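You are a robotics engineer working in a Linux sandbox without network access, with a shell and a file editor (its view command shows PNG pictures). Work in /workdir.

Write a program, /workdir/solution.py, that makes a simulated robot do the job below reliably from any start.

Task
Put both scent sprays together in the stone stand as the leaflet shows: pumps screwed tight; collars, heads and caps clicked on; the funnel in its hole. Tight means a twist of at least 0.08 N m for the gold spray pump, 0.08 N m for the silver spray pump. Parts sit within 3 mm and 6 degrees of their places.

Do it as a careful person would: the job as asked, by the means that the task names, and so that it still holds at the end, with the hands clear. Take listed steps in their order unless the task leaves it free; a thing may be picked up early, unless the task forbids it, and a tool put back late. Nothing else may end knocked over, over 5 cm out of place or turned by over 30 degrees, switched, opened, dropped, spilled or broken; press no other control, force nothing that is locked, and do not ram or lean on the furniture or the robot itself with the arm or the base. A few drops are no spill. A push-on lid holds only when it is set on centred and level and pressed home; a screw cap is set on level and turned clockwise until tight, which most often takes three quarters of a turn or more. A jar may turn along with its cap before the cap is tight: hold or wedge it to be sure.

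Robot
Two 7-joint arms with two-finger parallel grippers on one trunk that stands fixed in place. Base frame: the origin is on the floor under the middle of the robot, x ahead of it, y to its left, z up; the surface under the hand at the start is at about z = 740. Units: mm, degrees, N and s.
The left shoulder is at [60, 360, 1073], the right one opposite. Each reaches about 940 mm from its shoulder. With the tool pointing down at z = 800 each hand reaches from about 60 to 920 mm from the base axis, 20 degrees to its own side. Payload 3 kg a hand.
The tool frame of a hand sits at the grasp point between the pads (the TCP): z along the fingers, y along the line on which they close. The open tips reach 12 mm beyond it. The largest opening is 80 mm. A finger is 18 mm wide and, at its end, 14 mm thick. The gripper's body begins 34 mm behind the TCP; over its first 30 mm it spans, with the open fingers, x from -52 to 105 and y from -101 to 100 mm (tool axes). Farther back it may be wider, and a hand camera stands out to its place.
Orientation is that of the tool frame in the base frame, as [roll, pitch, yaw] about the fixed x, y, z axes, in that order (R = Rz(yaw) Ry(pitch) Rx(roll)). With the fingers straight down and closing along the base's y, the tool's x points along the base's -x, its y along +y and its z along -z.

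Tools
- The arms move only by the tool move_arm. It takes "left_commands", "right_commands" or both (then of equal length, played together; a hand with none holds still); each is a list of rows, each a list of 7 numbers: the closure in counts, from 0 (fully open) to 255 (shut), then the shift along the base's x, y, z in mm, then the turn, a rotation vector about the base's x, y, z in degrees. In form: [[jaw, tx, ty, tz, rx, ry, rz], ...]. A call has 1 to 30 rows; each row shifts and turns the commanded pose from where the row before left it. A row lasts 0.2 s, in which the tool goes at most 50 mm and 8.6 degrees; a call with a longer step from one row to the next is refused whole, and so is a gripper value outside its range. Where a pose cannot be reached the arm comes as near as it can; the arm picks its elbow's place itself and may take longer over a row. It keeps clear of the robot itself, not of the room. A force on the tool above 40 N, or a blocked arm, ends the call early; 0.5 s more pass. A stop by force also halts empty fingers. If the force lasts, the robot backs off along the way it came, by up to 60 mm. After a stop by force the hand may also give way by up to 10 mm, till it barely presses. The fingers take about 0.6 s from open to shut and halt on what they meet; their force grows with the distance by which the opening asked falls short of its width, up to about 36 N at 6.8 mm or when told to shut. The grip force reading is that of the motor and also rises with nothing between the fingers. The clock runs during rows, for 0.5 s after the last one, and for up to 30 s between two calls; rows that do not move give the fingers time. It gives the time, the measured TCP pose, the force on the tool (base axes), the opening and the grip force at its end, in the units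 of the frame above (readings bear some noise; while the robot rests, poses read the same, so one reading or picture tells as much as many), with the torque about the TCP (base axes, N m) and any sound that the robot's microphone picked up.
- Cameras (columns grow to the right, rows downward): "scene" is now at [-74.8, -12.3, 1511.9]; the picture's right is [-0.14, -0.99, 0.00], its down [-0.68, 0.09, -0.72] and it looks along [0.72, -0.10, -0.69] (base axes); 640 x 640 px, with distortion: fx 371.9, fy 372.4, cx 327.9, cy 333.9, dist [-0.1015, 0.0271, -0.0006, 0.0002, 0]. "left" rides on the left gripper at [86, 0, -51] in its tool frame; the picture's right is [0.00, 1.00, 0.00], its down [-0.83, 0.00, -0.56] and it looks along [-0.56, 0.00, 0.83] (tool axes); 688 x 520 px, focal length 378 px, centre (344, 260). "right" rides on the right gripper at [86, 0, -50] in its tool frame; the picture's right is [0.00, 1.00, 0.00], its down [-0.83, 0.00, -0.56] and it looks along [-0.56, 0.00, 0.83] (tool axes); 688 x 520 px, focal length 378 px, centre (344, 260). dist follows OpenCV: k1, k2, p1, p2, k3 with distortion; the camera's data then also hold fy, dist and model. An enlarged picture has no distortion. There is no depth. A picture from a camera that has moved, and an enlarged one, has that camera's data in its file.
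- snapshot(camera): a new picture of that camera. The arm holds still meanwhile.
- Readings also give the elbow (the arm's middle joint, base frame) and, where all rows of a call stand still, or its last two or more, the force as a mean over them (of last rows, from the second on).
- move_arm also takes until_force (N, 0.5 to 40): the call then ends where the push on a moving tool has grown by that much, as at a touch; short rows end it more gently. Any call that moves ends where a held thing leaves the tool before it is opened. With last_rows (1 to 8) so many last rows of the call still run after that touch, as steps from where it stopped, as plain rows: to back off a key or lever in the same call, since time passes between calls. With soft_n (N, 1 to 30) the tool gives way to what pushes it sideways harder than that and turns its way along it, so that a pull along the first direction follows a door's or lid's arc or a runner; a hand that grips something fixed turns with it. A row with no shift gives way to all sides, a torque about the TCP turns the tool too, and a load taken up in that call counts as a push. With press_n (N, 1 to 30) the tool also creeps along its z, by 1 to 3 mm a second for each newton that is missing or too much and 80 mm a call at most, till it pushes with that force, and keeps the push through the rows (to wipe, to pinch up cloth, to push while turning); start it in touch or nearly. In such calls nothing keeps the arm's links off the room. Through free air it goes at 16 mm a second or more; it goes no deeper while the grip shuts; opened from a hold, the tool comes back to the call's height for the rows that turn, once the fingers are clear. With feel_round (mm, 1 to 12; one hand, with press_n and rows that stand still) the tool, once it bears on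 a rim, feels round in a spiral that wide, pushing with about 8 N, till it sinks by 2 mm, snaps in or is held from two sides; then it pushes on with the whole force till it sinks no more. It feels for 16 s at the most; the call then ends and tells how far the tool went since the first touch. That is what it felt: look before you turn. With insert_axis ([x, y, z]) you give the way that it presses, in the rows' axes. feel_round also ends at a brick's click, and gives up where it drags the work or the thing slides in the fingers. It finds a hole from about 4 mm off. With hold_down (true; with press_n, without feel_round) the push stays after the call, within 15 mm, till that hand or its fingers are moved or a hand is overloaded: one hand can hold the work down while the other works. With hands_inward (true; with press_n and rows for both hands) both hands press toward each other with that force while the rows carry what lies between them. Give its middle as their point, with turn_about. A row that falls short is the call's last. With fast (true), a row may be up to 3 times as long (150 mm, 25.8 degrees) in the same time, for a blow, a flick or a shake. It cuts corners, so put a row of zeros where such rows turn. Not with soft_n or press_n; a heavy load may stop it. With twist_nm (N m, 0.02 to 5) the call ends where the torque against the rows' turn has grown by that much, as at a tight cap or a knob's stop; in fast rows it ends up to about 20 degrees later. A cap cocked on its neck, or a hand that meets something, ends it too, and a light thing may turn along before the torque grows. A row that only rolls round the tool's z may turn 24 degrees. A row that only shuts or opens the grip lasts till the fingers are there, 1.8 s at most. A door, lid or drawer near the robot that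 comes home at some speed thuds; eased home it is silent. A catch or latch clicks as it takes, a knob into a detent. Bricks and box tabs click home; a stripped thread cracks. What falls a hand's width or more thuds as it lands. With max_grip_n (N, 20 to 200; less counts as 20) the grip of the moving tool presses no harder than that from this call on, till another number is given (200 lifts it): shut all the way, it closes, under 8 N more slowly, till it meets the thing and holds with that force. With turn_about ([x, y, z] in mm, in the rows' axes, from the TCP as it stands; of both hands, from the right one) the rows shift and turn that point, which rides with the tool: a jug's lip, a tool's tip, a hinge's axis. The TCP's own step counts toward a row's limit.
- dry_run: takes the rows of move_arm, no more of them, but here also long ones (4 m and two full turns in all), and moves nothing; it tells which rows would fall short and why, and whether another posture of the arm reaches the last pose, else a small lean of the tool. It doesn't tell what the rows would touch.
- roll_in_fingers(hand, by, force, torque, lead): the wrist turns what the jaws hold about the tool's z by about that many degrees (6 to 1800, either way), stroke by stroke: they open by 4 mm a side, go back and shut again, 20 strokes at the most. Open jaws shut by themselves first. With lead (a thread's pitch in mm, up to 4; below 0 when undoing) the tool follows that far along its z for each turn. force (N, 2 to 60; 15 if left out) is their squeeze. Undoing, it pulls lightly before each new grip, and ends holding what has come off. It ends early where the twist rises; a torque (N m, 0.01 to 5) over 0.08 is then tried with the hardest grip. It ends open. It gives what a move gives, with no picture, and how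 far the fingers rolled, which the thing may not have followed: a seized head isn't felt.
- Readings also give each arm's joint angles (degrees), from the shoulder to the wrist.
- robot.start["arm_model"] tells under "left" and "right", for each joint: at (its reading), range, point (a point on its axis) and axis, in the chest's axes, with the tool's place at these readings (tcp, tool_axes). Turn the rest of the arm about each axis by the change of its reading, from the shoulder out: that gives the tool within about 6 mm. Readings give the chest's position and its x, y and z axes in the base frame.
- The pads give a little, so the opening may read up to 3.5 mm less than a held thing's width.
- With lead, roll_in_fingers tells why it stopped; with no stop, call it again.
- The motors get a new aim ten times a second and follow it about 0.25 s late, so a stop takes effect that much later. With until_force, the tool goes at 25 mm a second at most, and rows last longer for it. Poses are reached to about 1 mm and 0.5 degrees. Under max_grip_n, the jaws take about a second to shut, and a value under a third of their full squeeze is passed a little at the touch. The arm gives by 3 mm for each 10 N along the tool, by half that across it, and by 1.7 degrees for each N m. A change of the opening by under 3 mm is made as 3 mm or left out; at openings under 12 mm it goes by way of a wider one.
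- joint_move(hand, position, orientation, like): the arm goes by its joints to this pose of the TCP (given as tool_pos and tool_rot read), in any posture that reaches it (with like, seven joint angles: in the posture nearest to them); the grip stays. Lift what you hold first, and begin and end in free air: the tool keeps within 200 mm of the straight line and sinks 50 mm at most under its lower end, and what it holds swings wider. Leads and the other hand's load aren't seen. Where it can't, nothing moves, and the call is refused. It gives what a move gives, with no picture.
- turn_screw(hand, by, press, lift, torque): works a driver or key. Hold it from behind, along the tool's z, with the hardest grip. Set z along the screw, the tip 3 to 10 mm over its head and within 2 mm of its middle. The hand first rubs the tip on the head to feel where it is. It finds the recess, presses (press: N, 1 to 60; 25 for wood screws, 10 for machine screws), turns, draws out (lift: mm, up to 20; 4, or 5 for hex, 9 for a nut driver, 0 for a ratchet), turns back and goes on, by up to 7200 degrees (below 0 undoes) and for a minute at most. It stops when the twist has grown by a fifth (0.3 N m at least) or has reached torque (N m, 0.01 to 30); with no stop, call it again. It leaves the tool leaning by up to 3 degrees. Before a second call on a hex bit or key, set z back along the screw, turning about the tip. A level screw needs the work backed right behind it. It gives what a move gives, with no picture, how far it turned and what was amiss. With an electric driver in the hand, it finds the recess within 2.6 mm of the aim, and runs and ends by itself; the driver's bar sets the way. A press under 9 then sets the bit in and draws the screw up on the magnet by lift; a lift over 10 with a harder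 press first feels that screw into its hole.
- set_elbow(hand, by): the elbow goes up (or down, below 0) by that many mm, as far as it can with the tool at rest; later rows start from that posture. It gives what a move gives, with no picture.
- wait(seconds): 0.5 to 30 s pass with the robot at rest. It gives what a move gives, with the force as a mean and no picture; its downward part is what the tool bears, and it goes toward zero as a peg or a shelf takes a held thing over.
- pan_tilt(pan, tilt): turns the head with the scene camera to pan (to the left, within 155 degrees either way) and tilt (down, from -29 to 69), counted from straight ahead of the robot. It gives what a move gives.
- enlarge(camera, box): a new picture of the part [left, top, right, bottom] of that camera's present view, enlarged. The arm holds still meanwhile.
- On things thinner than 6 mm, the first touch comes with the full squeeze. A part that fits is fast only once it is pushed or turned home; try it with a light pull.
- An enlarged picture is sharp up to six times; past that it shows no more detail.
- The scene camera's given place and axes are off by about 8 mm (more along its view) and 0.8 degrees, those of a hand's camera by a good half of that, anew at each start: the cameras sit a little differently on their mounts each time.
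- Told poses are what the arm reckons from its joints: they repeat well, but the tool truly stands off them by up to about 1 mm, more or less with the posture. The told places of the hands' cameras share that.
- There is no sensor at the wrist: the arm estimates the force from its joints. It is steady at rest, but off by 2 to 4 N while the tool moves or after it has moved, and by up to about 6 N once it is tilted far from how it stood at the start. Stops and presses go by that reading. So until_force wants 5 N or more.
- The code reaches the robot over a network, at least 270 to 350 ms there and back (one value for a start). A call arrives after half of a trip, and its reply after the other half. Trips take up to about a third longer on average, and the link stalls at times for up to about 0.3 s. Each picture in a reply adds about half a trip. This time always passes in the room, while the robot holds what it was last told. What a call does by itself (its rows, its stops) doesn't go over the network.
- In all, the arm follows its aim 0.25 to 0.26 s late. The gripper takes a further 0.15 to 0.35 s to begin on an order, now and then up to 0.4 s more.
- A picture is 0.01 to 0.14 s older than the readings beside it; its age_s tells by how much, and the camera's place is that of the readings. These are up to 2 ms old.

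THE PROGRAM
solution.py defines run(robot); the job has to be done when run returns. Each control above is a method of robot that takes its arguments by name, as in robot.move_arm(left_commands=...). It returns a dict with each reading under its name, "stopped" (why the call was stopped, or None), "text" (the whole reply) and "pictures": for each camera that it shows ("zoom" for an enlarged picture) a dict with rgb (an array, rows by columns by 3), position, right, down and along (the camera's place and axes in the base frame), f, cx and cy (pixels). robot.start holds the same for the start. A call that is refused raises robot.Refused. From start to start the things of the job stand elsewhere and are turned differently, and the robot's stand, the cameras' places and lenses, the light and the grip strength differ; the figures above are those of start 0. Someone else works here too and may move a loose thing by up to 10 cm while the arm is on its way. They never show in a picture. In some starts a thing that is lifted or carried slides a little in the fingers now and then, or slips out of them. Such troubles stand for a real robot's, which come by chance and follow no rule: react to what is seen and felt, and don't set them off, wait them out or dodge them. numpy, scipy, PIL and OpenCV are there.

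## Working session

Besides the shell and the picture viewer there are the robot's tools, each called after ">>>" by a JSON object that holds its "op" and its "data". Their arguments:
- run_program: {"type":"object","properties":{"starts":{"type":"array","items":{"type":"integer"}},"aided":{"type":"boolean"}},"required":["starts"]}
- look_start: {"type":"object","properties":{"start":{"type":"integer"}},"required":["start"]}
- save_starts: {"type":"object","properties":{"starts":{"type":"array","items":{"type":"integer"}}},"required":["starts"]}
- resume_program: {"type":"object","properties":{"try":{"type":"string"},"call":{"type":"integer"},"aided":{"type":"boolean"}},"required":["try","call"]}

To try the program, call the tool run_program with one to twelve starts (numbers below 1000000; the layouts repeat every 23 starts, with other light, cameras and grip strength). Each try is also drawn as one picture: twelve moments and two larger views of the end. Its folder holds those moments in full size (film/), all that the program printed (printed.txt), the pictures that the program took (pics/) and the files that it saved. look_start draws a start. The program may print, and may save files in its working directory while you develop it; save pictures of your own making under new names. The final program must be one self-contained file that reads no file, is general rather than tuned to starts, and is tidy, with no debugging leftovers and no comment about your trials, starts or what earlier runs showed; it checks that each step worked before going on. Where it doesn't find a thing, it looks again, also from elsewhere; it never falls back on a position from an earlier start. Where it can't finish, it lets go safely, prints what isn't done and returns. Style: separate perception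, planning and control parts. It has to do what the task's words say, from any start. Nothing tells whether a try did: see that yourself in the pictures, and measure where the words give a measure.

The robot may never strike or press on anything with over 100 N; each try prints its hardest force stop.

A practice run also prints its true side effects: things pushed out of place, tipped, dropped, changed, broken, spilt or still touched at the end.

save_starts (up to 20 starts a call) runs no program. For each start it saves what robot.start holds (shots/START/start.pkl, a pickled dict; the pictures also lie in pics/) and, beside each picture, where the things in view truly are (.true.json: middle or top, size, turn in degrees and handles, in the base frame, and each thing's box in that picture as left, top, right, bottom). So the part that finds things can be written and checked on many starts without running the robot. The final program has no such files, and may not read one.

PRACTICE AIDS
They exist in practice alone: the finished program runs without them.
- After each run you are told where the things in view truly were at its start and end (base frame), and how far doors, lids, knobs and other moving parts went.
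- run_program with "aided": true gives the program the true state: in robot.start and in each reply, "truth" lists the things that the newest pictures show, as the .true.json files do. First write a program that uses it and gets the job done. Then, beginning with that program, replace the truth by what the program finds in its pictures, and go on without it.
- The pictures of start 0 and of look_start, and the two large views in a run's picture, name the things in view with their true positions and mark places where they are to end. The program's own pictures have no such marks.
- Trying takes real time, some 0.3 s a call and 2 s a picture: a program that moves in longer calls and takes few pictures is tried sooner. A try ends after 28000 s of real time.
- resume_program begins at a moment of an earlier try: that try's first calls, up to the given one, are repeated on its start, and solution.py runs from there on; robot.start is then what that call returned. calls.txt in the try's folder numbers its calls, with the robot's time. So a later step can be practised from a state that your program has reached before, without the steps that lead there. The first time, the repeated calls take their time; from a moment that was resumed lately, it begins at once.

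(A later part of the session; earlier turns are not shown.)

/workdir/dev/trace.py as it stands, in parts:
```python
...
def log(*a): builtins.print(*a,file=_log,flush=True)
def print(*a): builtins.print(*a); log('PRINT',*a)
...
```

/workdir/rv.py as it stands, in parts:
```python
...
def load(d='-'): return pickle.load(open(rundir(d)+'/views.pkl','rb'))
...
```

```bash
cd /workdir && cat > lg.sh <<'E'
#!/bin/bash
# lg.sh [width] [run]
if [ -n "$2" ]; then d=$(ls -d /workdir/runs/$(printf %03d $2)_*); else d=$(ls -d /workdir/runs/* | tail -1); fi
sed -E "s/, /,/g; s/\{'until_force': 7\}/uf/; s/(-?[0-9]+)\.0([],])/\1\2/g; s/  +/ /g; s/ move / /; s/ tilt0//; s/stone stand/stand/" $d/log.txt | cut -c1-${1:-200}
E
./lg.sh 170 | awk '/plan gold pump/{f=1} f' | head -150
```

```text
plan gold pump: right seat=True slant -60.0 o[-52.19 0. 35.8 ] c1.2 start [ 547.2 -316.9 755.3 80.8 29.9] end [482.5 81.4 825.1 210. -60.2] 
== take gold pump 
 [121] l 1x j114 [0,0,8.7,0,0,0] -> [448.1,142,852.2] F[0,2.2,-0.4] w43.9 
 [124] l 11x j0 [-68.1,378,197.8,3.3,7.7,66.3] -> [380.2,520.5,1050.5] F[-0.3,-0.3,-1.1] w79.9 
 [128] r 12x j0 [166.6,202.4,-244.6,15.7,-21.8,90.7] -> [546.5,-317.3,805.8] F[0.4,1.5,-1.4] w79.9 
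 recog v41 ['gold pump'] a418 -> 0.80 gold pump [556.6,-251.8,750.4] lean 90.1 hd -98.9 T[551,-290] [740,761] tilt90 
 track gold pump v42 s0.81 moved 1.42 [556.6,-253.1,751] lean 89.9 hd -99.1 T[551,-290] [740,761] tilt90 
 [133] r 1x j140 [0,0,0,0,0,0] -> [546.5,-317.3,805.8] F[0.5,1.6,-1.4] w35.8 
 [134] r 2x j140 [0.1,1.9,-22.9,0.1,-0.2,0.3] -> [546.7,-314.7,782] F[-0.7,0,-1.5] w35.8 
 [137] r 7x j140 [-0.1,-0.7,-26,0.1,0.3,-0.3] uf -> [547.1,-315.5,756.7] F[0.3,0.2,-0.3] w35.8 
 track gold pump v43 s0.86 moved 0.71 [556.9,-253,751.5] lean 89.8 hd -99.4 T[551,-290] [740,761] tilt90 
 [139] r 1x j255 [0,0,0,0,0,0] -> [547,-315.6,756.6] F[0.1,0.4,-0.1] w20.2 
 taken o[-52.43 0. 35.9 ] (1.0s)
== deliver right gold pump
plan gold pump: right seat=True slant -60.0 o[-52.43 0. 35.9 ] c0.0 start None end [482.6 81.4 825.3 210. -60.1] 
 [142] r 10x j255 [0,0,146,0,0,0] -> [546.8,-315.9,902.5] F[0.1,0.8,-1.2] w20.2 
 [144] r 20x j255 [-64.2,397.3,0.1,-41,-59.5,129.2] -> [518.3,-139.7,902.9] F[0.3,0.7,-1.7] w0.0 STOP the held thing left the tool {'heard': 'thud'}
PRINT gold pump: it slipped out of the fingers
 [146] r 1x j255 [0,0,0,0,0,0] -> [518.3,-139.7,902.9] F[0.1,0.8,-1.5] w0.0 
 [150] r 18x j0 [-88.3,-10.3,137.1,1.3,-0.5,-137.8] -> [430.3,-150,1039.5] F[-0.9,0.6,-0.6] w79.9 
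 recog v45 ['gold pump'] a327 -> 0.73 gold pump [358.4,-139.9,750.5] lean 90.0 hd 5.4 T[394,-137] [735,765] tilt90 
plan gold pump: right seat=True slant 52.5 o[47.36 0. 42.32] c1.6 start [ 421.5 -134. 755.2 5.4 -37.5] end [487. 79.1 825.3 90. 52.6] 
== take gold pump 
 [155] r 6x j0 [-8.8,16,-233.5,-1.2,29.5,5.3] -> [420.6,-134.4,805.7] F[0.4,-1.5,0] w79.9 
 recog v47 ['gold pump'] a327 -> 0.71 gold pump [358.1,-140.4,751.1] lean 91.2 hd 5.5 T[394,-137] [735,765] tilt90 
 track gold pump v48 s0.73 moved 0.13 [358.3,-140.5,750.5] lean 90.6 hd 5.7 T[394,-137] [735,765] tilt90 
 [160] r 1x j140 [0,0,0,0,0,0] -> [420.5,-134.4,806.1] F[0.6,-1.6,-0.1] w36.2 
 [161] r 2x j140 [0.8,0.2,-23.1,-0.3,0.5,0.1] -> [422.2,-133.9,782.9] F[-0.7,-0.5,0.2] w36.2 
 [164] r 8x j140 [-0.9,-0.3,-28.4,0.2,-0.1,0.1] uf -> [421.3,-134.5,755.3] F[0.4,-1.4,1.2] w36.2 
 track gold pump v49 s0.70 moved 0.39 [358.6,-140.4,750.3] lean 90.6 hd 5.7 T[394,-137] [735,765] tilt90 
 [166] r 1x j255 [0,0,0,0,0,0] -> [420.9,-134.3,755.2] F[-0.5,-1,-0.5] w19.7 
 taken o[46.23 0. 42.48] (1.0s)
== deliver right gold pump
plan gold pump: right seat=False slant 52.5 o[46.23 0. 42.48] c0.0 start None end [ 381.2 -195.7 758. 75. -27.5] 
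== set_down right gold pump
plan gold pump: right seat=False slant 52.5 o[46.23 0. 42.48] c0.0 start None end [ 381.2 -195.7 758. 75. -27.5] 
 [168] r 2x j255 [0,0,18.8,0,0,0] -> [421.6,-134.5,774.3] F[0.4,-0.4,-1.7] w19.7 
 [170] r 9x j255 [-40.4,-61.2,-0.3,6.2,-7.6,69.3] -> [380.9,-195.2,773.8] F[-1,-0.8,-1.1] w19.7 
 [172] r 6x j255 [0,0,-17.3,0,0,0] uf -> [380.5,-195.4,757.4] F[-1.3,-0.9,2.3] w19.7 
 [174] r 1x j160 [0,0,0,0,0,0] -> [380.5,-195.6,756.2] F[-1.6,-0.4,-1.3] w29.8 
 [176] r 4x j160 [0,0,26.2,0,0,0] -> [380.6,-195.5,782.4] F[-0.4,-1.7,-2.3] w29.8 
plan gold pump: right seat=True slant 45.0 o[41.72 0. 48.16] c1.8 start [ 380.8 -194.3 756.6 74.8 -35.1] end [487. 79.3 825.6 90. 45.1] 
== take gold pump 
 [177] r 1x j160 [0,0,9.4,0,0,0] -> [380.8,-196.1,791.5] F[-0.2,-1.3,-0.2] w29.8 
 [179] r 1x j0 [0,1.8,15.9,-7.2,2.1,0.1] -> [380.8,-193.4,807.8] F[0,0.8,-0.4] w79.7 
 recog v51 ['gold pump'] a330 -> 0.71 gold pump [364.9,-253.4,750.9] lean 90.9 hd 74.7 T[374,-220] [735,765] tilt90 
 track gold pump v52 s0.71 moved 0.2 [364.9,-253.2,750.3] lean 90.4 hd 74.6 T[374,-220] [735,765] tilt90 
PRINT gold pump: it lies otherwise than planned
plan gold pump: right seat=True slant 60.0 o[52.19 0. 35.8 ] c1.2 start [ 381.7 -192.4 754.7 74.6 -30.4] end [487. 79. 825.1 90. 60.1] 
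== take gold pump 
 [183] r 1x j0 [0.9,1,-2.4,4.3,-1.2,-0.7] -> [381.9,-192.4,805.6] F[-0.3,2,-0.7] w79.7 
 recog v54 ['gold pump'] a338 -> 0.70 gold pump [365.1,-253.6,750.8] lean 90.9 hd 74.9 T[374,-220] [735,765] tilt90 
 track gold pump v55 s0.69 moved 0.27 [365,-253.3,750.2] lean 90.4 hd 74.7 T[374,-220] [735,765] tilt90 
 [188] r 1x j140 [0,0,0,0,0,0] -> [381.7,-192.6,805.6] F[-0.7,2.1,-0.9] w36.5 
 [189] r 2x j140 [0,0.2,-23.2,0.1,-0.1,0.3] -> [381.7,-192.3,781.9] F[0.8,-0.7,-1.9] w36.5 
 [191] r 7x j140 [0,-0.1,-27.3,0.1,-0.1,0.3] uf -> [381.7,-192.6,755.1] F[0.3,-0.2,-0.3] w36.5 
 track gold pump v56 s0.70 moved 0.37 [364.7,-253.1,750] lean 90.4 hd 74.6 T[374,-220] [735,765] tilt90 
 [193] r 1x j255 [0,0,0,0,0,0] -> [381.7,-192.6,755.1] F[0.5,-0.4,-1.6] w19.7 
 taken o[51.54 0.24 36.31] (1.0s)
== deliver right gold pump
plan gold pump: right seat=True slant 59.9 o[51.54 0.24 36.31] c0.0 start None end [487.2 78.3 824.8 90. 60. ] 
 [197] r 10x j255 [0,0,147.1,0,0,0] -> [381.2,-192.3,901.7] F[0.7,-0.7,-1.2] w19.7 
 [200] r 12x j255 [106,270.6,0.5,89.3,-11.7,15] -> [487,77.6,901.2] F[-1.6,0.1,0.1] w19.7 
 track stand v57 s0.65 moved 2.6 [457,129.1,739.2] lean 0.1 hd 123.3 T[458,128] [740,766] 
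 held gold pump v58 s0.70 True o[50.7 0.26 36.91] slant 59.7 spin 0.0 T[487,82] [837,911] 
== line_up right gold pump 90.0 65
 [203] r 4x j255 [-1.6,1.5,-13.2,-0.2,0.3,0.4] uf -> [485.6,79.6,888.6] F[-0.8,-1.1,0.5] w19.7 
 held gold pump v59 s0.71 True o[50.55 0.28 37.05] slant 59.7 spin 0.0 T[486,84] [825,898] tilt1 
 track pink flacon v59 s0.67 moved 0.9 [485.4,86.3,747.7] lean 0.2 hd 125.3 T[486,84] [748,822] 
 [205] r 1x j255 [0.1,0.2,-0.6,-0.3,-0.4,-0.5] uf -> [485.5,79.5,888.3] F[-1.4,-0.8,0] w19.7 
 held gold pump v60 s0.69 True o[46.78 0.31 40.54] slant 57.0 spin 0.0 T[486,84] [824,897] 
 track pink flacon v60 s0.67 moved 0.62 [485.7,86.5,748.2] lean 0.2 hd 127.3 T[486,84] [748,822] 
 [206] r 1x j255 [0.5,-1.6,-0.8,-2.3,0.1,-0] uf -> [486.2,77.4,887.4] F[-1,0.7,-0.1] w19.7 
 held gold pump v61 s0.68 True o[46.81 0.34 40.48] slant 57.1 spin 0.0 T[486,81] [822,896] tilt2 
 track pink flacon v61 s0.65 moved 0.22 [485.9,86.4,748.3] lean 0.2 hd 127.0 T[486,84] [748,822] 
 [208] r 1x j255 [-0,0.4,0.2,-0,0.3,0.4] uf -> [486,77.7,887.4] F[-0.9,0.6,0.2] w19.7 
 held gold pump v62 s0.69 True o[50.39 0.25 37.19] slant 59.6 spin 0.0 T[486,81] [822,896] tilt2 
 track pink flacon v62 s0.66 moved 1.36 [485.3,85.2,748.3] lean 0.2 hd 123.0 T[486,84] [748,822] 
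 [210] r 1x j255 [-0.5,0.9,1.2,2.3,-0.4,-0.2] uf -> [485.8,79.6,889] F[-0.5,0.1,-0.1] w19.7 
 held gold pump v63 s0.71 True o[50.46 0.26 37.09] slant 59.7 spin 0.0 T[487,84] [825,898] 
 track pink flacon v63 s0.67 moved 0.53 [484.9,85.1,748.1] lean 0.2 hd 122.0 T[486,84] [748,822] 
 lined up [ 1.2 0.98 65.61] lean 0.3 (1.1s)
== line_up right gold pump 90.0 24
 [214] r 11x j255 [-0.7,-1.1,-41.6,0.1,0.5,-0.1] uf -> [484.4,78.3,846.6] F[-1.1,0.7,-0.3] w19.7 
 held gold pump v64 s0.73 True o[50.99 0.27 36.69] slant 59.7 spin 0.0 T[484,83] [783,856] tilt1 
 track pink flacon v64 s0.70 moved 1.41 [485.1,83.7,748.4] lean 0.1 hd 119.8 T[486,84] [748,822] 
 [216] r 1x j255 [0.9,-0.5,1.3,-0.1,-0.4,-0.1] uf -> [485,77.4,847.9] F[-1.6,0.2,-0.5] w19.7 
 held gold pump v65 s0.71 True o[50.91 0.26 36.77] slant 59.7 spin 0.0 T[485,82] [784,857] 
 track pink flacon v65 s0.69 moved 0.25 [485,83.9,748.5] lean 0.1 hd 120.0 T[486,84] [748,822] 
 [218] r 1x j255 [0.2,0.4,0.1,0.1,0.1,0.3] uf -> [485.7,78,847.9] F[-0.9,0,-0.5] w19.7 
 held gold pump v66 s0.70 True o[50.96 0.24 36.64] slant 59.8 spin 0.0 T[486,83] [784,857] 
 track pink flacon v66 s0.71 moved 0.67 [485.4,83.4,748.7] lean 0.1 hd 119.5 T[486,84] [748,822] 
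 [219] r 1x j255 [-0.1,-0.6,0.3,0.2,0.1,-0.1] uf -> [485.2,77.2,848.8] F[-0.7,0.2,-0.2] w19.7 
 held gold pump v67 s0.71 True o[50.9 0.27 36.76] slant 59.7 spin 0.0 T[486,82] [785,858] 
 track pink flacon v67 s0.68 moved 0.48 [485,83.7,748.6] lean 0.1 hd 119.7 T[486,84] [748,822] 
 [221] r 1x j255 [0.1,0.4,-0.7,0.1,0.1,-0.1] uf -> [485.6,78.2,847.5] F[-0.9,-0.3,-0.8] w19.7 
 held gold pump v68 s0.72 True o[50.96 0.26 36.75] slant 59.6 spin 0.0 T[485,83] [783,857] tilt1 
 track pink flacon v68 s0.73 moved 1.05 [485.4,84.6,748.5] lean 0.1 hd 122.0 T[486,84] [748,822] 
 lined up [-0.45 0.13 23.49] lean 0.8 (1.3s)
 [225] r 17x j255 [0,0,-25,0,0,0] uf -> [485.8,78.3,836] F[-1.7,0.4,0.2] w19.7 STOP UF 
 [227] r 4x j255 [0,0,13,0,0,0] -> [485.5,77.7,849] F[-1.4,0.1,-0.9] w19.7 
== line_up right gold pump 90.0 24
 [228] r 1x j255 [0.1,1,-0.9,-0.4,-0.3,0.3] uf -> [485.7,78.6,847.7] F[-1.4,0.6,-1] w19.7 
 held gold pump v69 s0.71 True o[50.97 0.26 36.73] slant 59.6 spin 0.0 T[486,83] [784,857] 
 track pink flacon v69 s0.73 moved 0.8 [485.2,83.9,748.5] lean 0.1 hd 120.7 T[486,84] [748,822] 
 [230] r 1x j255 [-0.3,-0.7,0.4,-0.2,0.1,-0.2] uf -> [485.6,78.1,848] F[-1.4,-0.3,-1] w19.7 
 held gold pump v70 s0.71 True o[50.93 0.28 36.77] slant 59.6 spin 0.0 T[486,82] [784,857] 
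 track pink flacon v70 s0.69 moved 0.08 [485.2,83.8,748.5] lean 0.1 hd 119.9 T[486,84] [748,822] 
 lined up [ 0.21 0. 23.9 ] lean 0.2 
 [233] r 17x j255 [0,0,-25.4,0,0,0] uf -> [485.4,78.4,836.1] F[-0.2,1,2] w19.7 STOP UF 
 [247] r 8x j255 [0,0,0,0,0,0] {'press_n': 10,'feel_round': 2.5} -> [485.9,80.1,830.5] F[-2.2,-0.1,1.6] w19.7 STOP it sank and bears again,or is held from two sides {'the
 [248] r 1x j160 [0,0,0,0,0,0] -> [485.8,80,830.4] F[-1.7,0.2,-0.3] w29.8 
 [250] r 4x j160 [0,0,30.6,0,0,0] -> [485.9,80.1,860.2] F[-0.7,0.1,-0.9] w29.8 
== inspect right gold pump
 track pink flacon v71 s0.71 moved 1.33 [485.4,85.1,748.8] lean 0.1 hd 122.3 T[486,85] [748,822] 
 seated gold pump v71 s0.80 True [0.06 5.17 0.3 ] T[486,85] [766,839] 
plan gold pump: right seat=True slant 0.0 o[ 0. 0. 62.58] c0.7 start [485.3 85.1 824.3 90. 0. ] end None 
== take gold pump 
 [252] r 1x j160 [0,0,9.2,0,0,0] -> [485.9,80,869.8] F[-0.7,0.1,-0.3] w29.8 
 [255] r 8x j0 [-0.6,5.1,15.1,-59.6,-0.7,-1.2] -> [485.6,85,884.9] F[-0.9,0.2,-1] w79.9 
== inspect right gold pump
 track pink flacon v72 s0.66 moved 0.27 [485.5,85.4,748.7] lean 0.1 hd 121.5 T[486,85] [748,822] 
 seated gold pump v72 s0.84 True [0.43 5.24 0.2 ] T[486,85] [766,839] 
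 [257] r 1x j140 [0,0,0,0,0,0] -> [485.6,85.3,885] F[-1.1,0,-1] w36.0 
 [258] r 2x j140 [0.3,0,-23.1,0,0,-0.1] -> [485.5,84.2,862.2] F[-0.7,1.7,-1.4] w36.0 
 [261] r 9x j140 [0.4,1.1,-32.7,0,0,-0.1] uf -> [485.9,85.6,829.8] F[-0.7,0.2,-0.3] w36.0 
 [263] r 1x j255 [0,0,0,0,0,0] -> [485.8,85.5,829.6] F[-0.7,0.4,-0.3] w19.7 
 taken o[ 0.11 -0.09 62.65] 
== fasten right gold pump
 [304] roll r {'by': 720,'force': 20,'torque': 0.13,'lead': 2.0} -> [485.1,83.8,825.6] F[-1.2,0.1,-0.7] w31.9 {'fingers rolled': 720,'strokes': 5}
 [330] roll r {'by': 720,'force': 20,'torque': 0.13,'lead': 2.0} -> [485.2,83.6,825.2] F[-0.5,0.2,-1] w31.9 STOP the twist at the wrist rose to the torque asked for {'fin
 [331] r 1x j121 [0,0,0,0,0,0] -> [485.1,83.6,825.2] F[-0.5,0.3,-1.1] w42.0 
 [333] r 4x j121 [0,0,30.4,0,0,0] -> [485.3,83.3,856.5] F[-0.4,1.1,-1.8] w42.0 
== inspect right gold pump
 track pink flacon v73 s0.70 moved 1.77 [486.6,84,748.4] lean 0.1 hd 124.4 T[486,84] [748,822] 
 seated gold pump v73 s0.77 True [0.07 0.79 0.19] T[486,84] [761,834] 
plan silver pump: right seat=True slant -60.0 o[-52.19 0. 35.8 ] c1.2 start [450.1 -78.6 755.3 9.6 30.2] end [442.7 146.5 824.1 150. -60. ] 
== take silver pump 
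 [336] r 1x j121 [0,0,7.4,0,0,0] -> [484.9,83,863.2] F[0,0.5,-1.9] w42.0 
 [338] r 7x j0 [-34.8,-161.6,0.7,-6.1,-29.3,42.1] -> [448.9,-78.2,864.1] F[-1.4,0.3,-1.1] w79.9 
 recog v75 ['silver pump'] a325 -> 0.36 silver pump [512.7,-65.6,750.6] lean 90.1 hd -170.1 T[474,-73] [740,761] tilt90 
PRINT silver pump: the silver pump isn't where it was
 [343] r 8x j0 [-48.9,18.2,135.9,-21.8,38.3,40.2] -> [400.9,-59.6,1000.7] F[-0.1,1,-1.6] w79.9 
 recog v77 ['silver pump'] a448 -> 0.57 silver pump [511,-65.9,750.7] lean 90.2 hd -170.4 T[474,-73] [740,761] tilt90 
plan silver pump: right seat=True slant -60.0 o[-52.19 0. 35.8 ] c1.2 start [448.8 -76.4 755.4 9.6 30.2] end [442.7 146.5 824.1 150. -60. ] 
== take silver pump 
 [348] r 8x j0 [47.9,-16.8,-194.7,21.8,-38.2,-40.1] -> [449.2,-76.3,805.6] F[-0.4,0.1,0.6] w79.9 
 recog v79 ['silver pump'] a333 -> 0.57 silver pump [510.5,-66.3,750.7] lean 89.7 hd -170.5 T[474,-73] [740,761] tilt90 
 track silver pump v80 s0.60 moved 0.63 [509.9,-66.5,751.1] lean 89.8 hd -170.5 T[474,-73] [740,761] tilt90 
 [353] r 1x j140 [0,0,0,0,0,0] -> [449.2,-76.5,805.7] F[-0.6,0.2,0.6] w35.8 
```

```bash
cd /workdir && export OMP_NUM_THREADS=1 && python3 rv.py 17 59,60,66,72,75,79 3 660; ./lg.sh 170 | awk '/track silver pump v80/{f=1} f' | head -42
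```

```text
 track silver pump v80 s0.60 moved 0.63 [509.9,-66.5,751.1] lean 89.8 hd -170.5 T[474,-73] [740,761] tilt90 
 [353] r 1x j140 [0,0,0,0,0,0] -> [449.2,-76.5,805.7] F[-0.6,0.2,0.6] w35.8 
 [354] r 2x j140 [-1.5,-0.4,-22.7,-0.2,0.3,-0.3] -> [447.2,-76.8,782.4] F[-0.3,0.7,-0.9] w35.8 
 [356] r 7x j140 [0.5,-0.1,-26.2,0.1,0.2,0.2] uf -> [449.2,-76.8,757.1] F[-1,0.6,-1.1] w35.8 
 track silver pump v81 s0.72 moved 0.56 [510.4,-66.2,750.8] lean 89.3 hd -170.3 T[474,-73] [740,761] tilt90 
 [359] r 1x j255 [0,0,0,0,0,0] -> [449.1,-76.9,757.3] F[-1.1,0.6,-0.8] w20.2 
 taken o[-50.97 -0.11 36.35] (1.2s)
== deliver right silver pump
plan silver pump: right seat=False slant -59.8 o[-50.97 -0.11 36.35] c0.0 start None end [359.9 -44.3 758.2 90. 20.2] 
== set_down right silver pump
plan silver pump: right seat=False slant -59.8 o[-50.97 -0.11 36.35] c0.0 start None end [359.9 -44.3 758.2 90. 20.2] 
 [361] r 2x j255 [0,0,16.9,0,0,0] -> [448.8,-77.2,774] F[-0.4,1,0] w20.2 
 [364] r 11x j255 [-88.9,32.9,0.2,-6.5,5.5,80.1] -> [359.3,-43.5,774.2] F[0.3,0.5,-1.1] w20.2 
 [366] r 6x j255 [0,0,-17.5,0,0,0] uf -> [359.8,-43.8,758.8] F[0.5,0.4,0.8] w20.2 STOP UF 
 [368] r 1x j159 [0,0,0,0,0,0] -> [359.8,-43.7,758.8] F[0.6,1.1,-0.4] w30.0 
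 [369] r 4x j159 [0,0,24.8,0,0,0] -> [359.6,-43.8,783.6] F[0.1,0.5,-0.9] w30.0 
 dry_run FAIL right hand would fall short: row 2,3,4,5,6,7,8 (row 2: joint 6,7 at its end (1 is at the shoulder); sho
 dry_run FAIL right hand would fall short: row 5,6,7,8,9 (row 5: joint 5,6 at its end (1 is at the shoulder); short by 
 dry_run FAIL right hand would fall short: row 5,6,7,8,9,10 (row 5: joint 5,6 at its end (1 is at the shoulder); short
 dry_run FAIL right hand would fall short: row 5,6,7,8 (row 5: joint 5,6 at its end (1 is at the shoulder); short by 20.
 dry_run FAIL right hand would fall short: row 5,6,7,8,9 (row 5: joint 5,6 at its end (1 is at the shoulder); short by 
 dry_run FAIL right hand would fall short: row 2,3,4,5,6,7,8 (row 2: joint 6,7 at its end (1 is at the shoulder); sho
 dry_run FAIL left hand would fall short: row 6,8 (row 6: the arm would meet the other arm; short by 10.0 mm and 2.0 degree
 dry_run FAIL right hand would fall short: row 5,6,7,8,9,10 (row 5: joint 6,7 at its end (1 is at the shoulder); short
plan silver pump: right seat=True slant -45.0 o[-43.84 0. 46.04] c0.3 start [359.8 -45.7 754.8 89.8 35.2] end [446.9 145.7 824.5 90. -45.1] (2.5s)
== take silver pump 
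 [378] r 1x j159 [0,0,9.4,0,0,0] -> [359.7,-44.4,792.8] F[1,1.1,-1.1] w30.0 
 [380] r 2x j0 [0.1,-1.3,15.8,14.8,0.1,-0] -> [360.2,-45.4,809.1] F[-0.1,0.9,-0.7] w79.9 
 recog v83 ['silver pump'] a353 -> 0.57 silver pump [362.9,15.7,750.5] lean 89.7 hd -89.9 T[363,-21] [737,763] tilt90 
 track silver pump v84 s0.61 moved 0.51 [363.1,15.3,750.7] lean 89.7 hd -90.1 T[363,-21] [737,763] tilt90 
PRINT silver pump: it lies otherwise than planned
plan silver pump: right seat=True slant -60.0 o[-52.19 0. 35.8 ] c1.2 start [363. -47.7 755.9 89.9 29.7] end [442.7 146.5 824.1 150. -60. ] 
== take silver pump 
 [384] r 1x j0 [2.8,-2.3,-2.6,-5.5,-0.1,0.1] -> [362.7,-47.4,806.1] F[0.9,1.9,-0.2] w79.9 
 recog v86 ['silver pump'] a323 -> 0.61 silver pump [362.7,16.1,750.6] lean 89.7 hd -90.1 T[363,-21] [737,763] tilt90 
 track silver pump v87 s0.62 moved 0.67 [362.8,15.5,750.9] lean 89.7 hd -90.1 T[363,-21] [737,763] tilt90 
 [389] r 1x j140 [0,0,0,0,0,0] -> [362.7,-47.5,806.1] F[1.1,1.5,0.1] w36.0 
 [390] r 2x j140 [-0,-0,-22.6,-0,-0.3,0.1] -> [361.9,-47.5,783.2] F[0,0.5,-1] w36.0 
 [392] r 7x j140 [0.8,-0,-27,-0,0.1,0.1] uf -> [364,-47.8,756.1] F[0.6,0.1,-1] w36.0 
 track silver pump v88 s0.77 moved 0.71 [363.3,15.2,750.8] lean 89.5 hd -90.0 T[363,-21] [737,763] tilt90 
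 [395] r 1x j255 [0,0,0,0,0,0] -> [363.5,-47.4,756.2] F[0.4,0,-0.3] w19.7 
 taken o[-51.67 -0.15 35.74] (1.2s)
```

View /workdir/tmp/m.png

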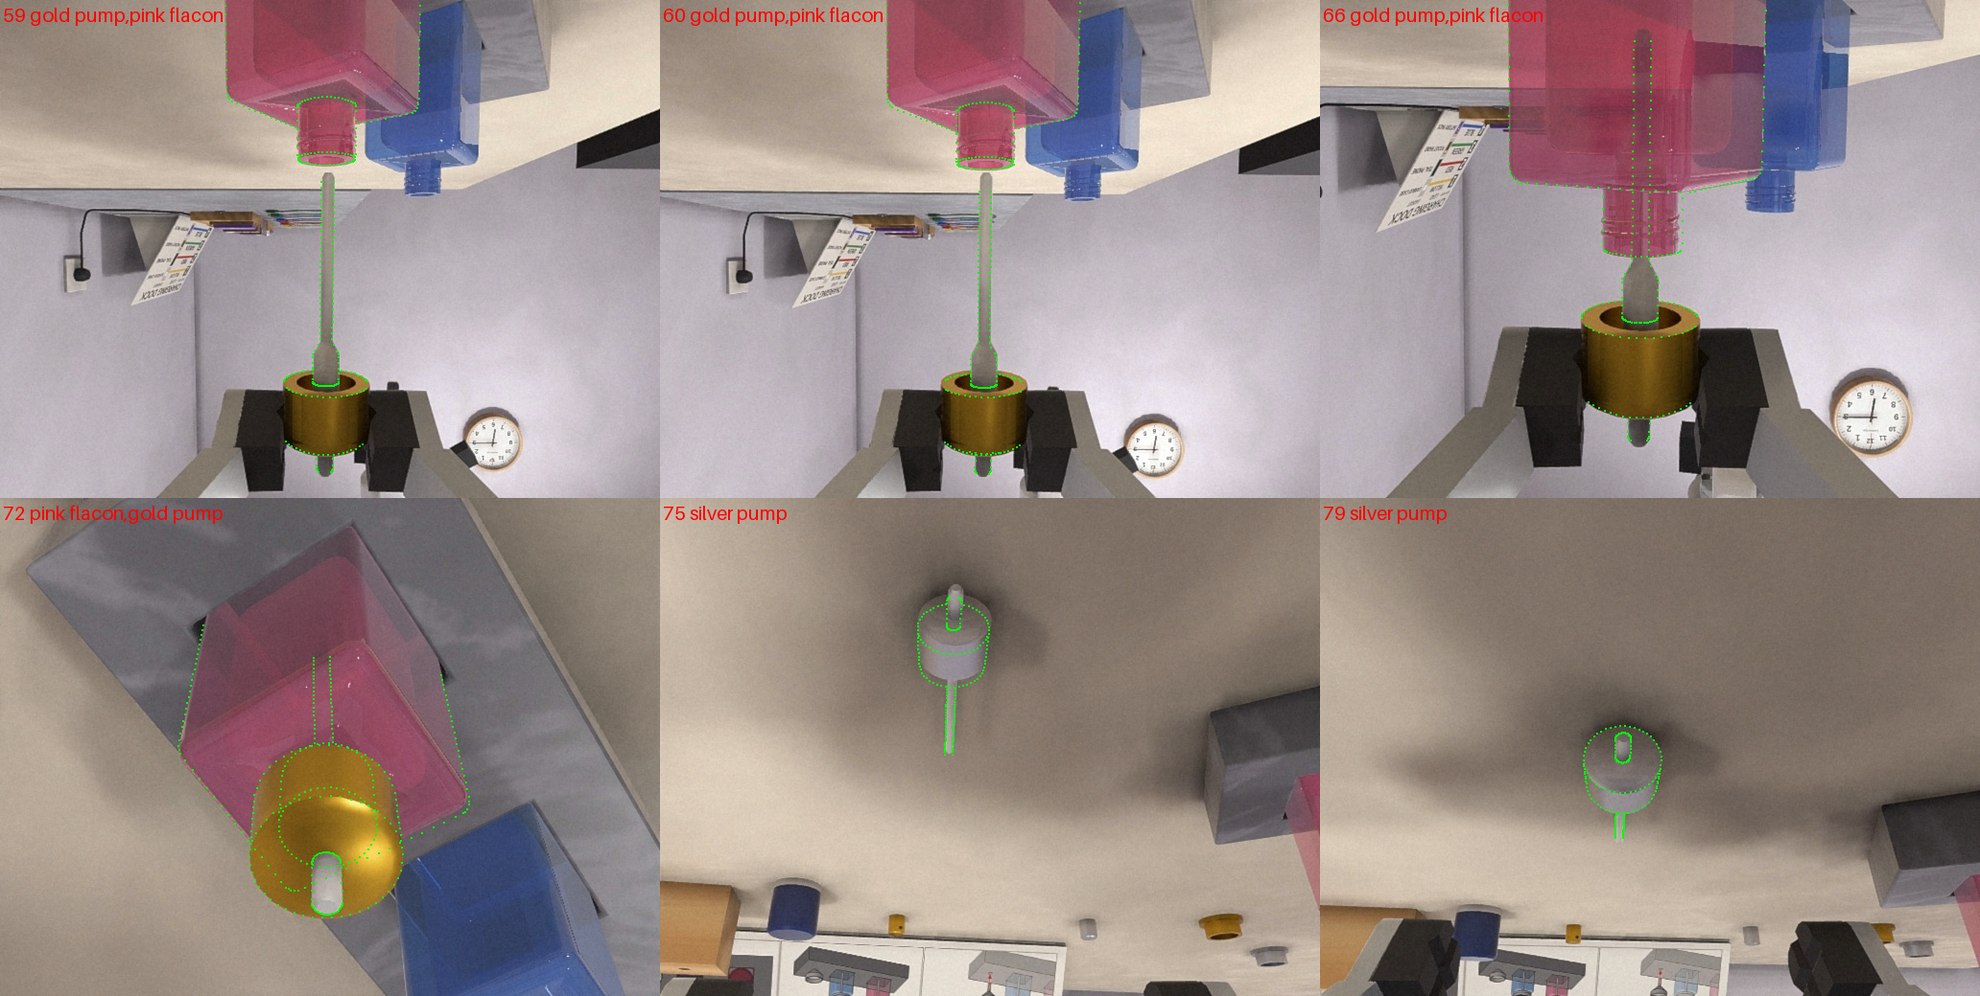

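```bash
cd /workdir && ./lg.sh 190 | awk '/track silver pump v88/{f=1} f' | sed -n '4,48p' | grep -v recog; grep -n "joint" runs/017_start0/calls.txt | tail -2 | cut -c1-300; tail -3 runs/017_start0/calls.txt | cut -c1-400
```

```text
== deliver right silver pump
plan silver pump: right seat=True slant -59.8 o[-51.67 -0.15 35.74] c0.0 start None end [442.6 146.3 823.6 150. -59.8] 
 [398] r 10x j255 [0,0,144.7,0,0,0] -> [363,-47.2,901.4] F[-0.3,-0.3,-0.9] w19.7 
 [399] r 14x j255 [79.6,193.5,-0.5,-73.9,-42.7,59.8] -> [372.3,-23.1,899.5] F[1.5,1.2,-0.6] w19.7 {'right hand out of reach,approached as far as the arm can': 'row 2 (row 2: joint 5,6 at its
PRINT silver pump: the right hand didn't get there (out of reach)
 [400] r 1x j255 [0,0,0,0,0,0] -> [372.3,-23.5,900.5] F[1.5,1.4,-0.8] w19.7 
== set_down right silver pump
plan silver pump: right seat=False slant -59.8 o[-51.67 -0.15 35.74] c0.0 start None end [359.8 -44.7 757.3 90. 20.2] 
 [402] r 4x j255 [-12.5,-21.2,-125.7,1.5,0.5,-7.4] -> [359.8,-43.8,775.4] F[0.8,0.1,-1.8] w19.7 
 [405] r 7x j255 [0,0,-19.6,0,0,0] uf -> [360.6,-44.2,758.2] F[0.3,0.5,-0.2] w19.7 STOP UF 
 [406] r 1x j160 [0,0,0,0,0,0] -> [360.6,-44.1,758.2] F[0.1,0.6,0] w29.8 
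 [408] r 4x j160 [0,0,25.6,0,0,0] -> [360.1,-44.5,783.4] F[0.5,-0.2,-1.8] w29.8 
 dry_run FAIL right hand would fall short: row 2,3,4,5,6,7,8 (row 2: joint 6,7 at its end (1 is at the shoulder); sho
 dry_run FAIL right hand would fall short: row 5,6,7,8,9 (row 5: joint 5,6 at its end (1 is at the shoulder); short by 
 dry_run FAIL right hand would fall short: row 5,6,7,8,9,10 (row 5: joint 5,6 at its end (1 is at the shoulder); short
 dry_run FAIL right hand would fall short: row 5,6,7,8 (row 5: joint 5,6 at its end (1 is at the shoulder); short by 20.
 dry_run FAIL right hand would fall short: row 5,6,7,8,9 (row 5: joint 5,6 at its end (1 is at the shoulder); short by 
 dry_run FAIL right hand would fall short: row 2,3,4,5,6,7,8 (row 2: joint 6,7 at its end (1 is at the shoulder); sho
 dry_run FAIL left hand would fall short: row 6,7,8 (row 6: the arm would meet the other arm; short by 8.0 mm and 1.0 degr
 dry_run FAIL right hand would fall short: row 5,6,7,8,9,10 (row 5: joint 6,7 at its end (1 is at the shoulder); short
plan silver pump: right seat=True slant -45.0 o[-43.84 0. 46.04] c0.3 start [360.6 -45.7 755.1 90. 35.1] end [446.9 145.7 824.5 90. -45.1] (2.7s)
== take silver pump 
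 [417] r 1x j160 [0,0,9.9,0,0,0] -> [360.1,-44.7,793.6] F[0.8,0.4,-1.2] w29.8 
 [419] r 2x j0 [0.5,-1,15.2,14.8,0,-0.1] -> [361,-45.4,809] F[0.3,0.2,-0.5] w79.7 
 track silver pump v91 s0.62 moved 0.57 [360.7,15.8,751] lean 89.8 hd -90.0 T[361,-21] [737,763] tilt90 
PRINT silver pump: it lies otherwise than planned
plan silver pump: right seat=True slant -60.0 o[-52.19 0. 35.8 ] c1.2 start [360.7 -47.3 756.2 90. 29.8] end [442.7 146.5 824.1 150. -60. ] 
== take silver pump 
 [423] r 1x j0 [-0.3,-1.9,-2.2,-5.1,-0,-0.1] -> [360.8,-47.2,806.3] F[0.2,0.2,-1.9] w79.7 
 track silver pump v94 s0.63 moved 0.58 [361,16.3,750.9] lean 89.7 hd -90.0 T[361,-21] [737,763] tilt90 
 [428] r 1x j140 [0,0,0,0,0,0] -> [360.4,-47.7,806.3] F[0.1,-0.8,-2.1] w36.0 
 [429] r 2x j140 [0.5,0.9,-22.5,-0.2,-0.1,-0.1] -> [360.7,-46.8,783.5] F[0.8,0.6,0.5] w36.0 
 [432] r 7x j140 [0.2,-0,-27.4,-0.2,-0.1,-0.1] uf -> [361.2,-46.9,756.5] F[-1.1,1.2,-0.4] w36.0 
 track silver pump v95 s0.75 moved 0.41 [360.7,16,750.6] lean 89.5 hd -90.1 T[361,-21] [737,763] tilt90 
 [434] r 1x j255 [0,0,0,0,0,0] -> [361.2,-46.9,756.7] F[-1.1,1,-0.4] w19.7 
 taken o[-51.74 -0.01 36.28] (1.2s)
== deliver right silver pump
plan silver pump: right seat=True slant -60.0 o[-51.74 -0.01 36.28] c0.0 start None end [442.1 146.8 823.9 150. -60. ] 
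 [437] r 10x j255 [0,0,144.6,0,0,0] -> [360.9,-46.7,901.8] F[-0.1,0.5,-1.4] w19.7 
 [438] r 14x j255 [81.2,193.5,-0.5,-74,-42.5,60] -> [370.3,-23,901.2] F[0,0.8,-0.3] w19.7 {'right hand out of reach,approached as far as the arm can': 'row 2 (row 2: joint 5,6 at its end (1 
PRINT silver pump: the right hand didn't get there (out of reach)
 [439] r 1x j255 [0,0,0,0,0,0] -> [370.3,-23,901.2] F[0.1,0.9,-0.4] w19.7 
== set_down right silver pump
448 597.0 s move_arm
449 598.1 s move_arm
450 601.4 s move_arm
```

```bash
cd /workdir && python3 - <<'E'
import pickle,numpy as np
st=pickle.load(open('shots/0/start.pkl','rb'))
m=st['arm_model']
for h in ('left','right'):
    print(h,{k:v for k,v in m[h].items() if k!='joints'} if isinstance(m[h],dict) else '')
    for j in m[h]['joints']: print('  ',j)
print([k for k in m])
import glob
print(np.array([pickle.load(open(f'shots/{n}/start.pkl','rb'))['chest position'] for n in range(0,20,3)]))
print(np.array([pickle.load(open(f'shots/{n}/start.pkl','rb'))['chest axes'][0] for n in range(0,20,3)]))
E
grep "out of reach" runs/017_start0/log.txt | head -1 | cut -c120-600
```

```text
left {'at': [1.28, -5.8, 3.33, 126.83, 0.42, 58.91, 4.44], 'range': [[-164.0, 164.0], [-99.0, 99.0], [-164.0, 164.0], [6.0, 174.0], [-164.0, 164.0], [-33.0, 179.0], [-209.0, 119.0]], 'point': [[60.0, 360.0, 0.0], [60.0, 360.0, 0.0], [28.0, 360.7, 314.4], [109.9, 354.1, 322.7], [480.3, 325.1, 195.4], [480.3, 325.1, 195.4], [568.1, 318.3, 88.5]], 'axis': [[0.0, 0.0, -1.0], [0.0223, 0.9998, 0.0], [0.1011, -0.0023, -0.9949], [0.0801, 0.9968, 0.0059], [-0.8544, 0.0656, 0.5155], [0.0763, 0.9971, -0.0004], [-0.001, 0.0005, 1.0]], 'slides': [False, False, False, False, False, False, False], 'tcp': [568.3, 318.3, -11.5], 'tool_axes': [[-1.0, -0.001, -0.001], [-0.001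, 1.0, -0.0005], [0.001, -0.0005, -1.0]]}
ght hand out of reach, approached as far as the arm can': 'row 2 (row 2: joint 5, 6 at its end (1 is at the shoulder); short by 4.0 mm and 2.0 degrees)'}Traceback (most recent call last):
  File "<stdin>", line 6, in <module>
KeyError: 'joints'
```

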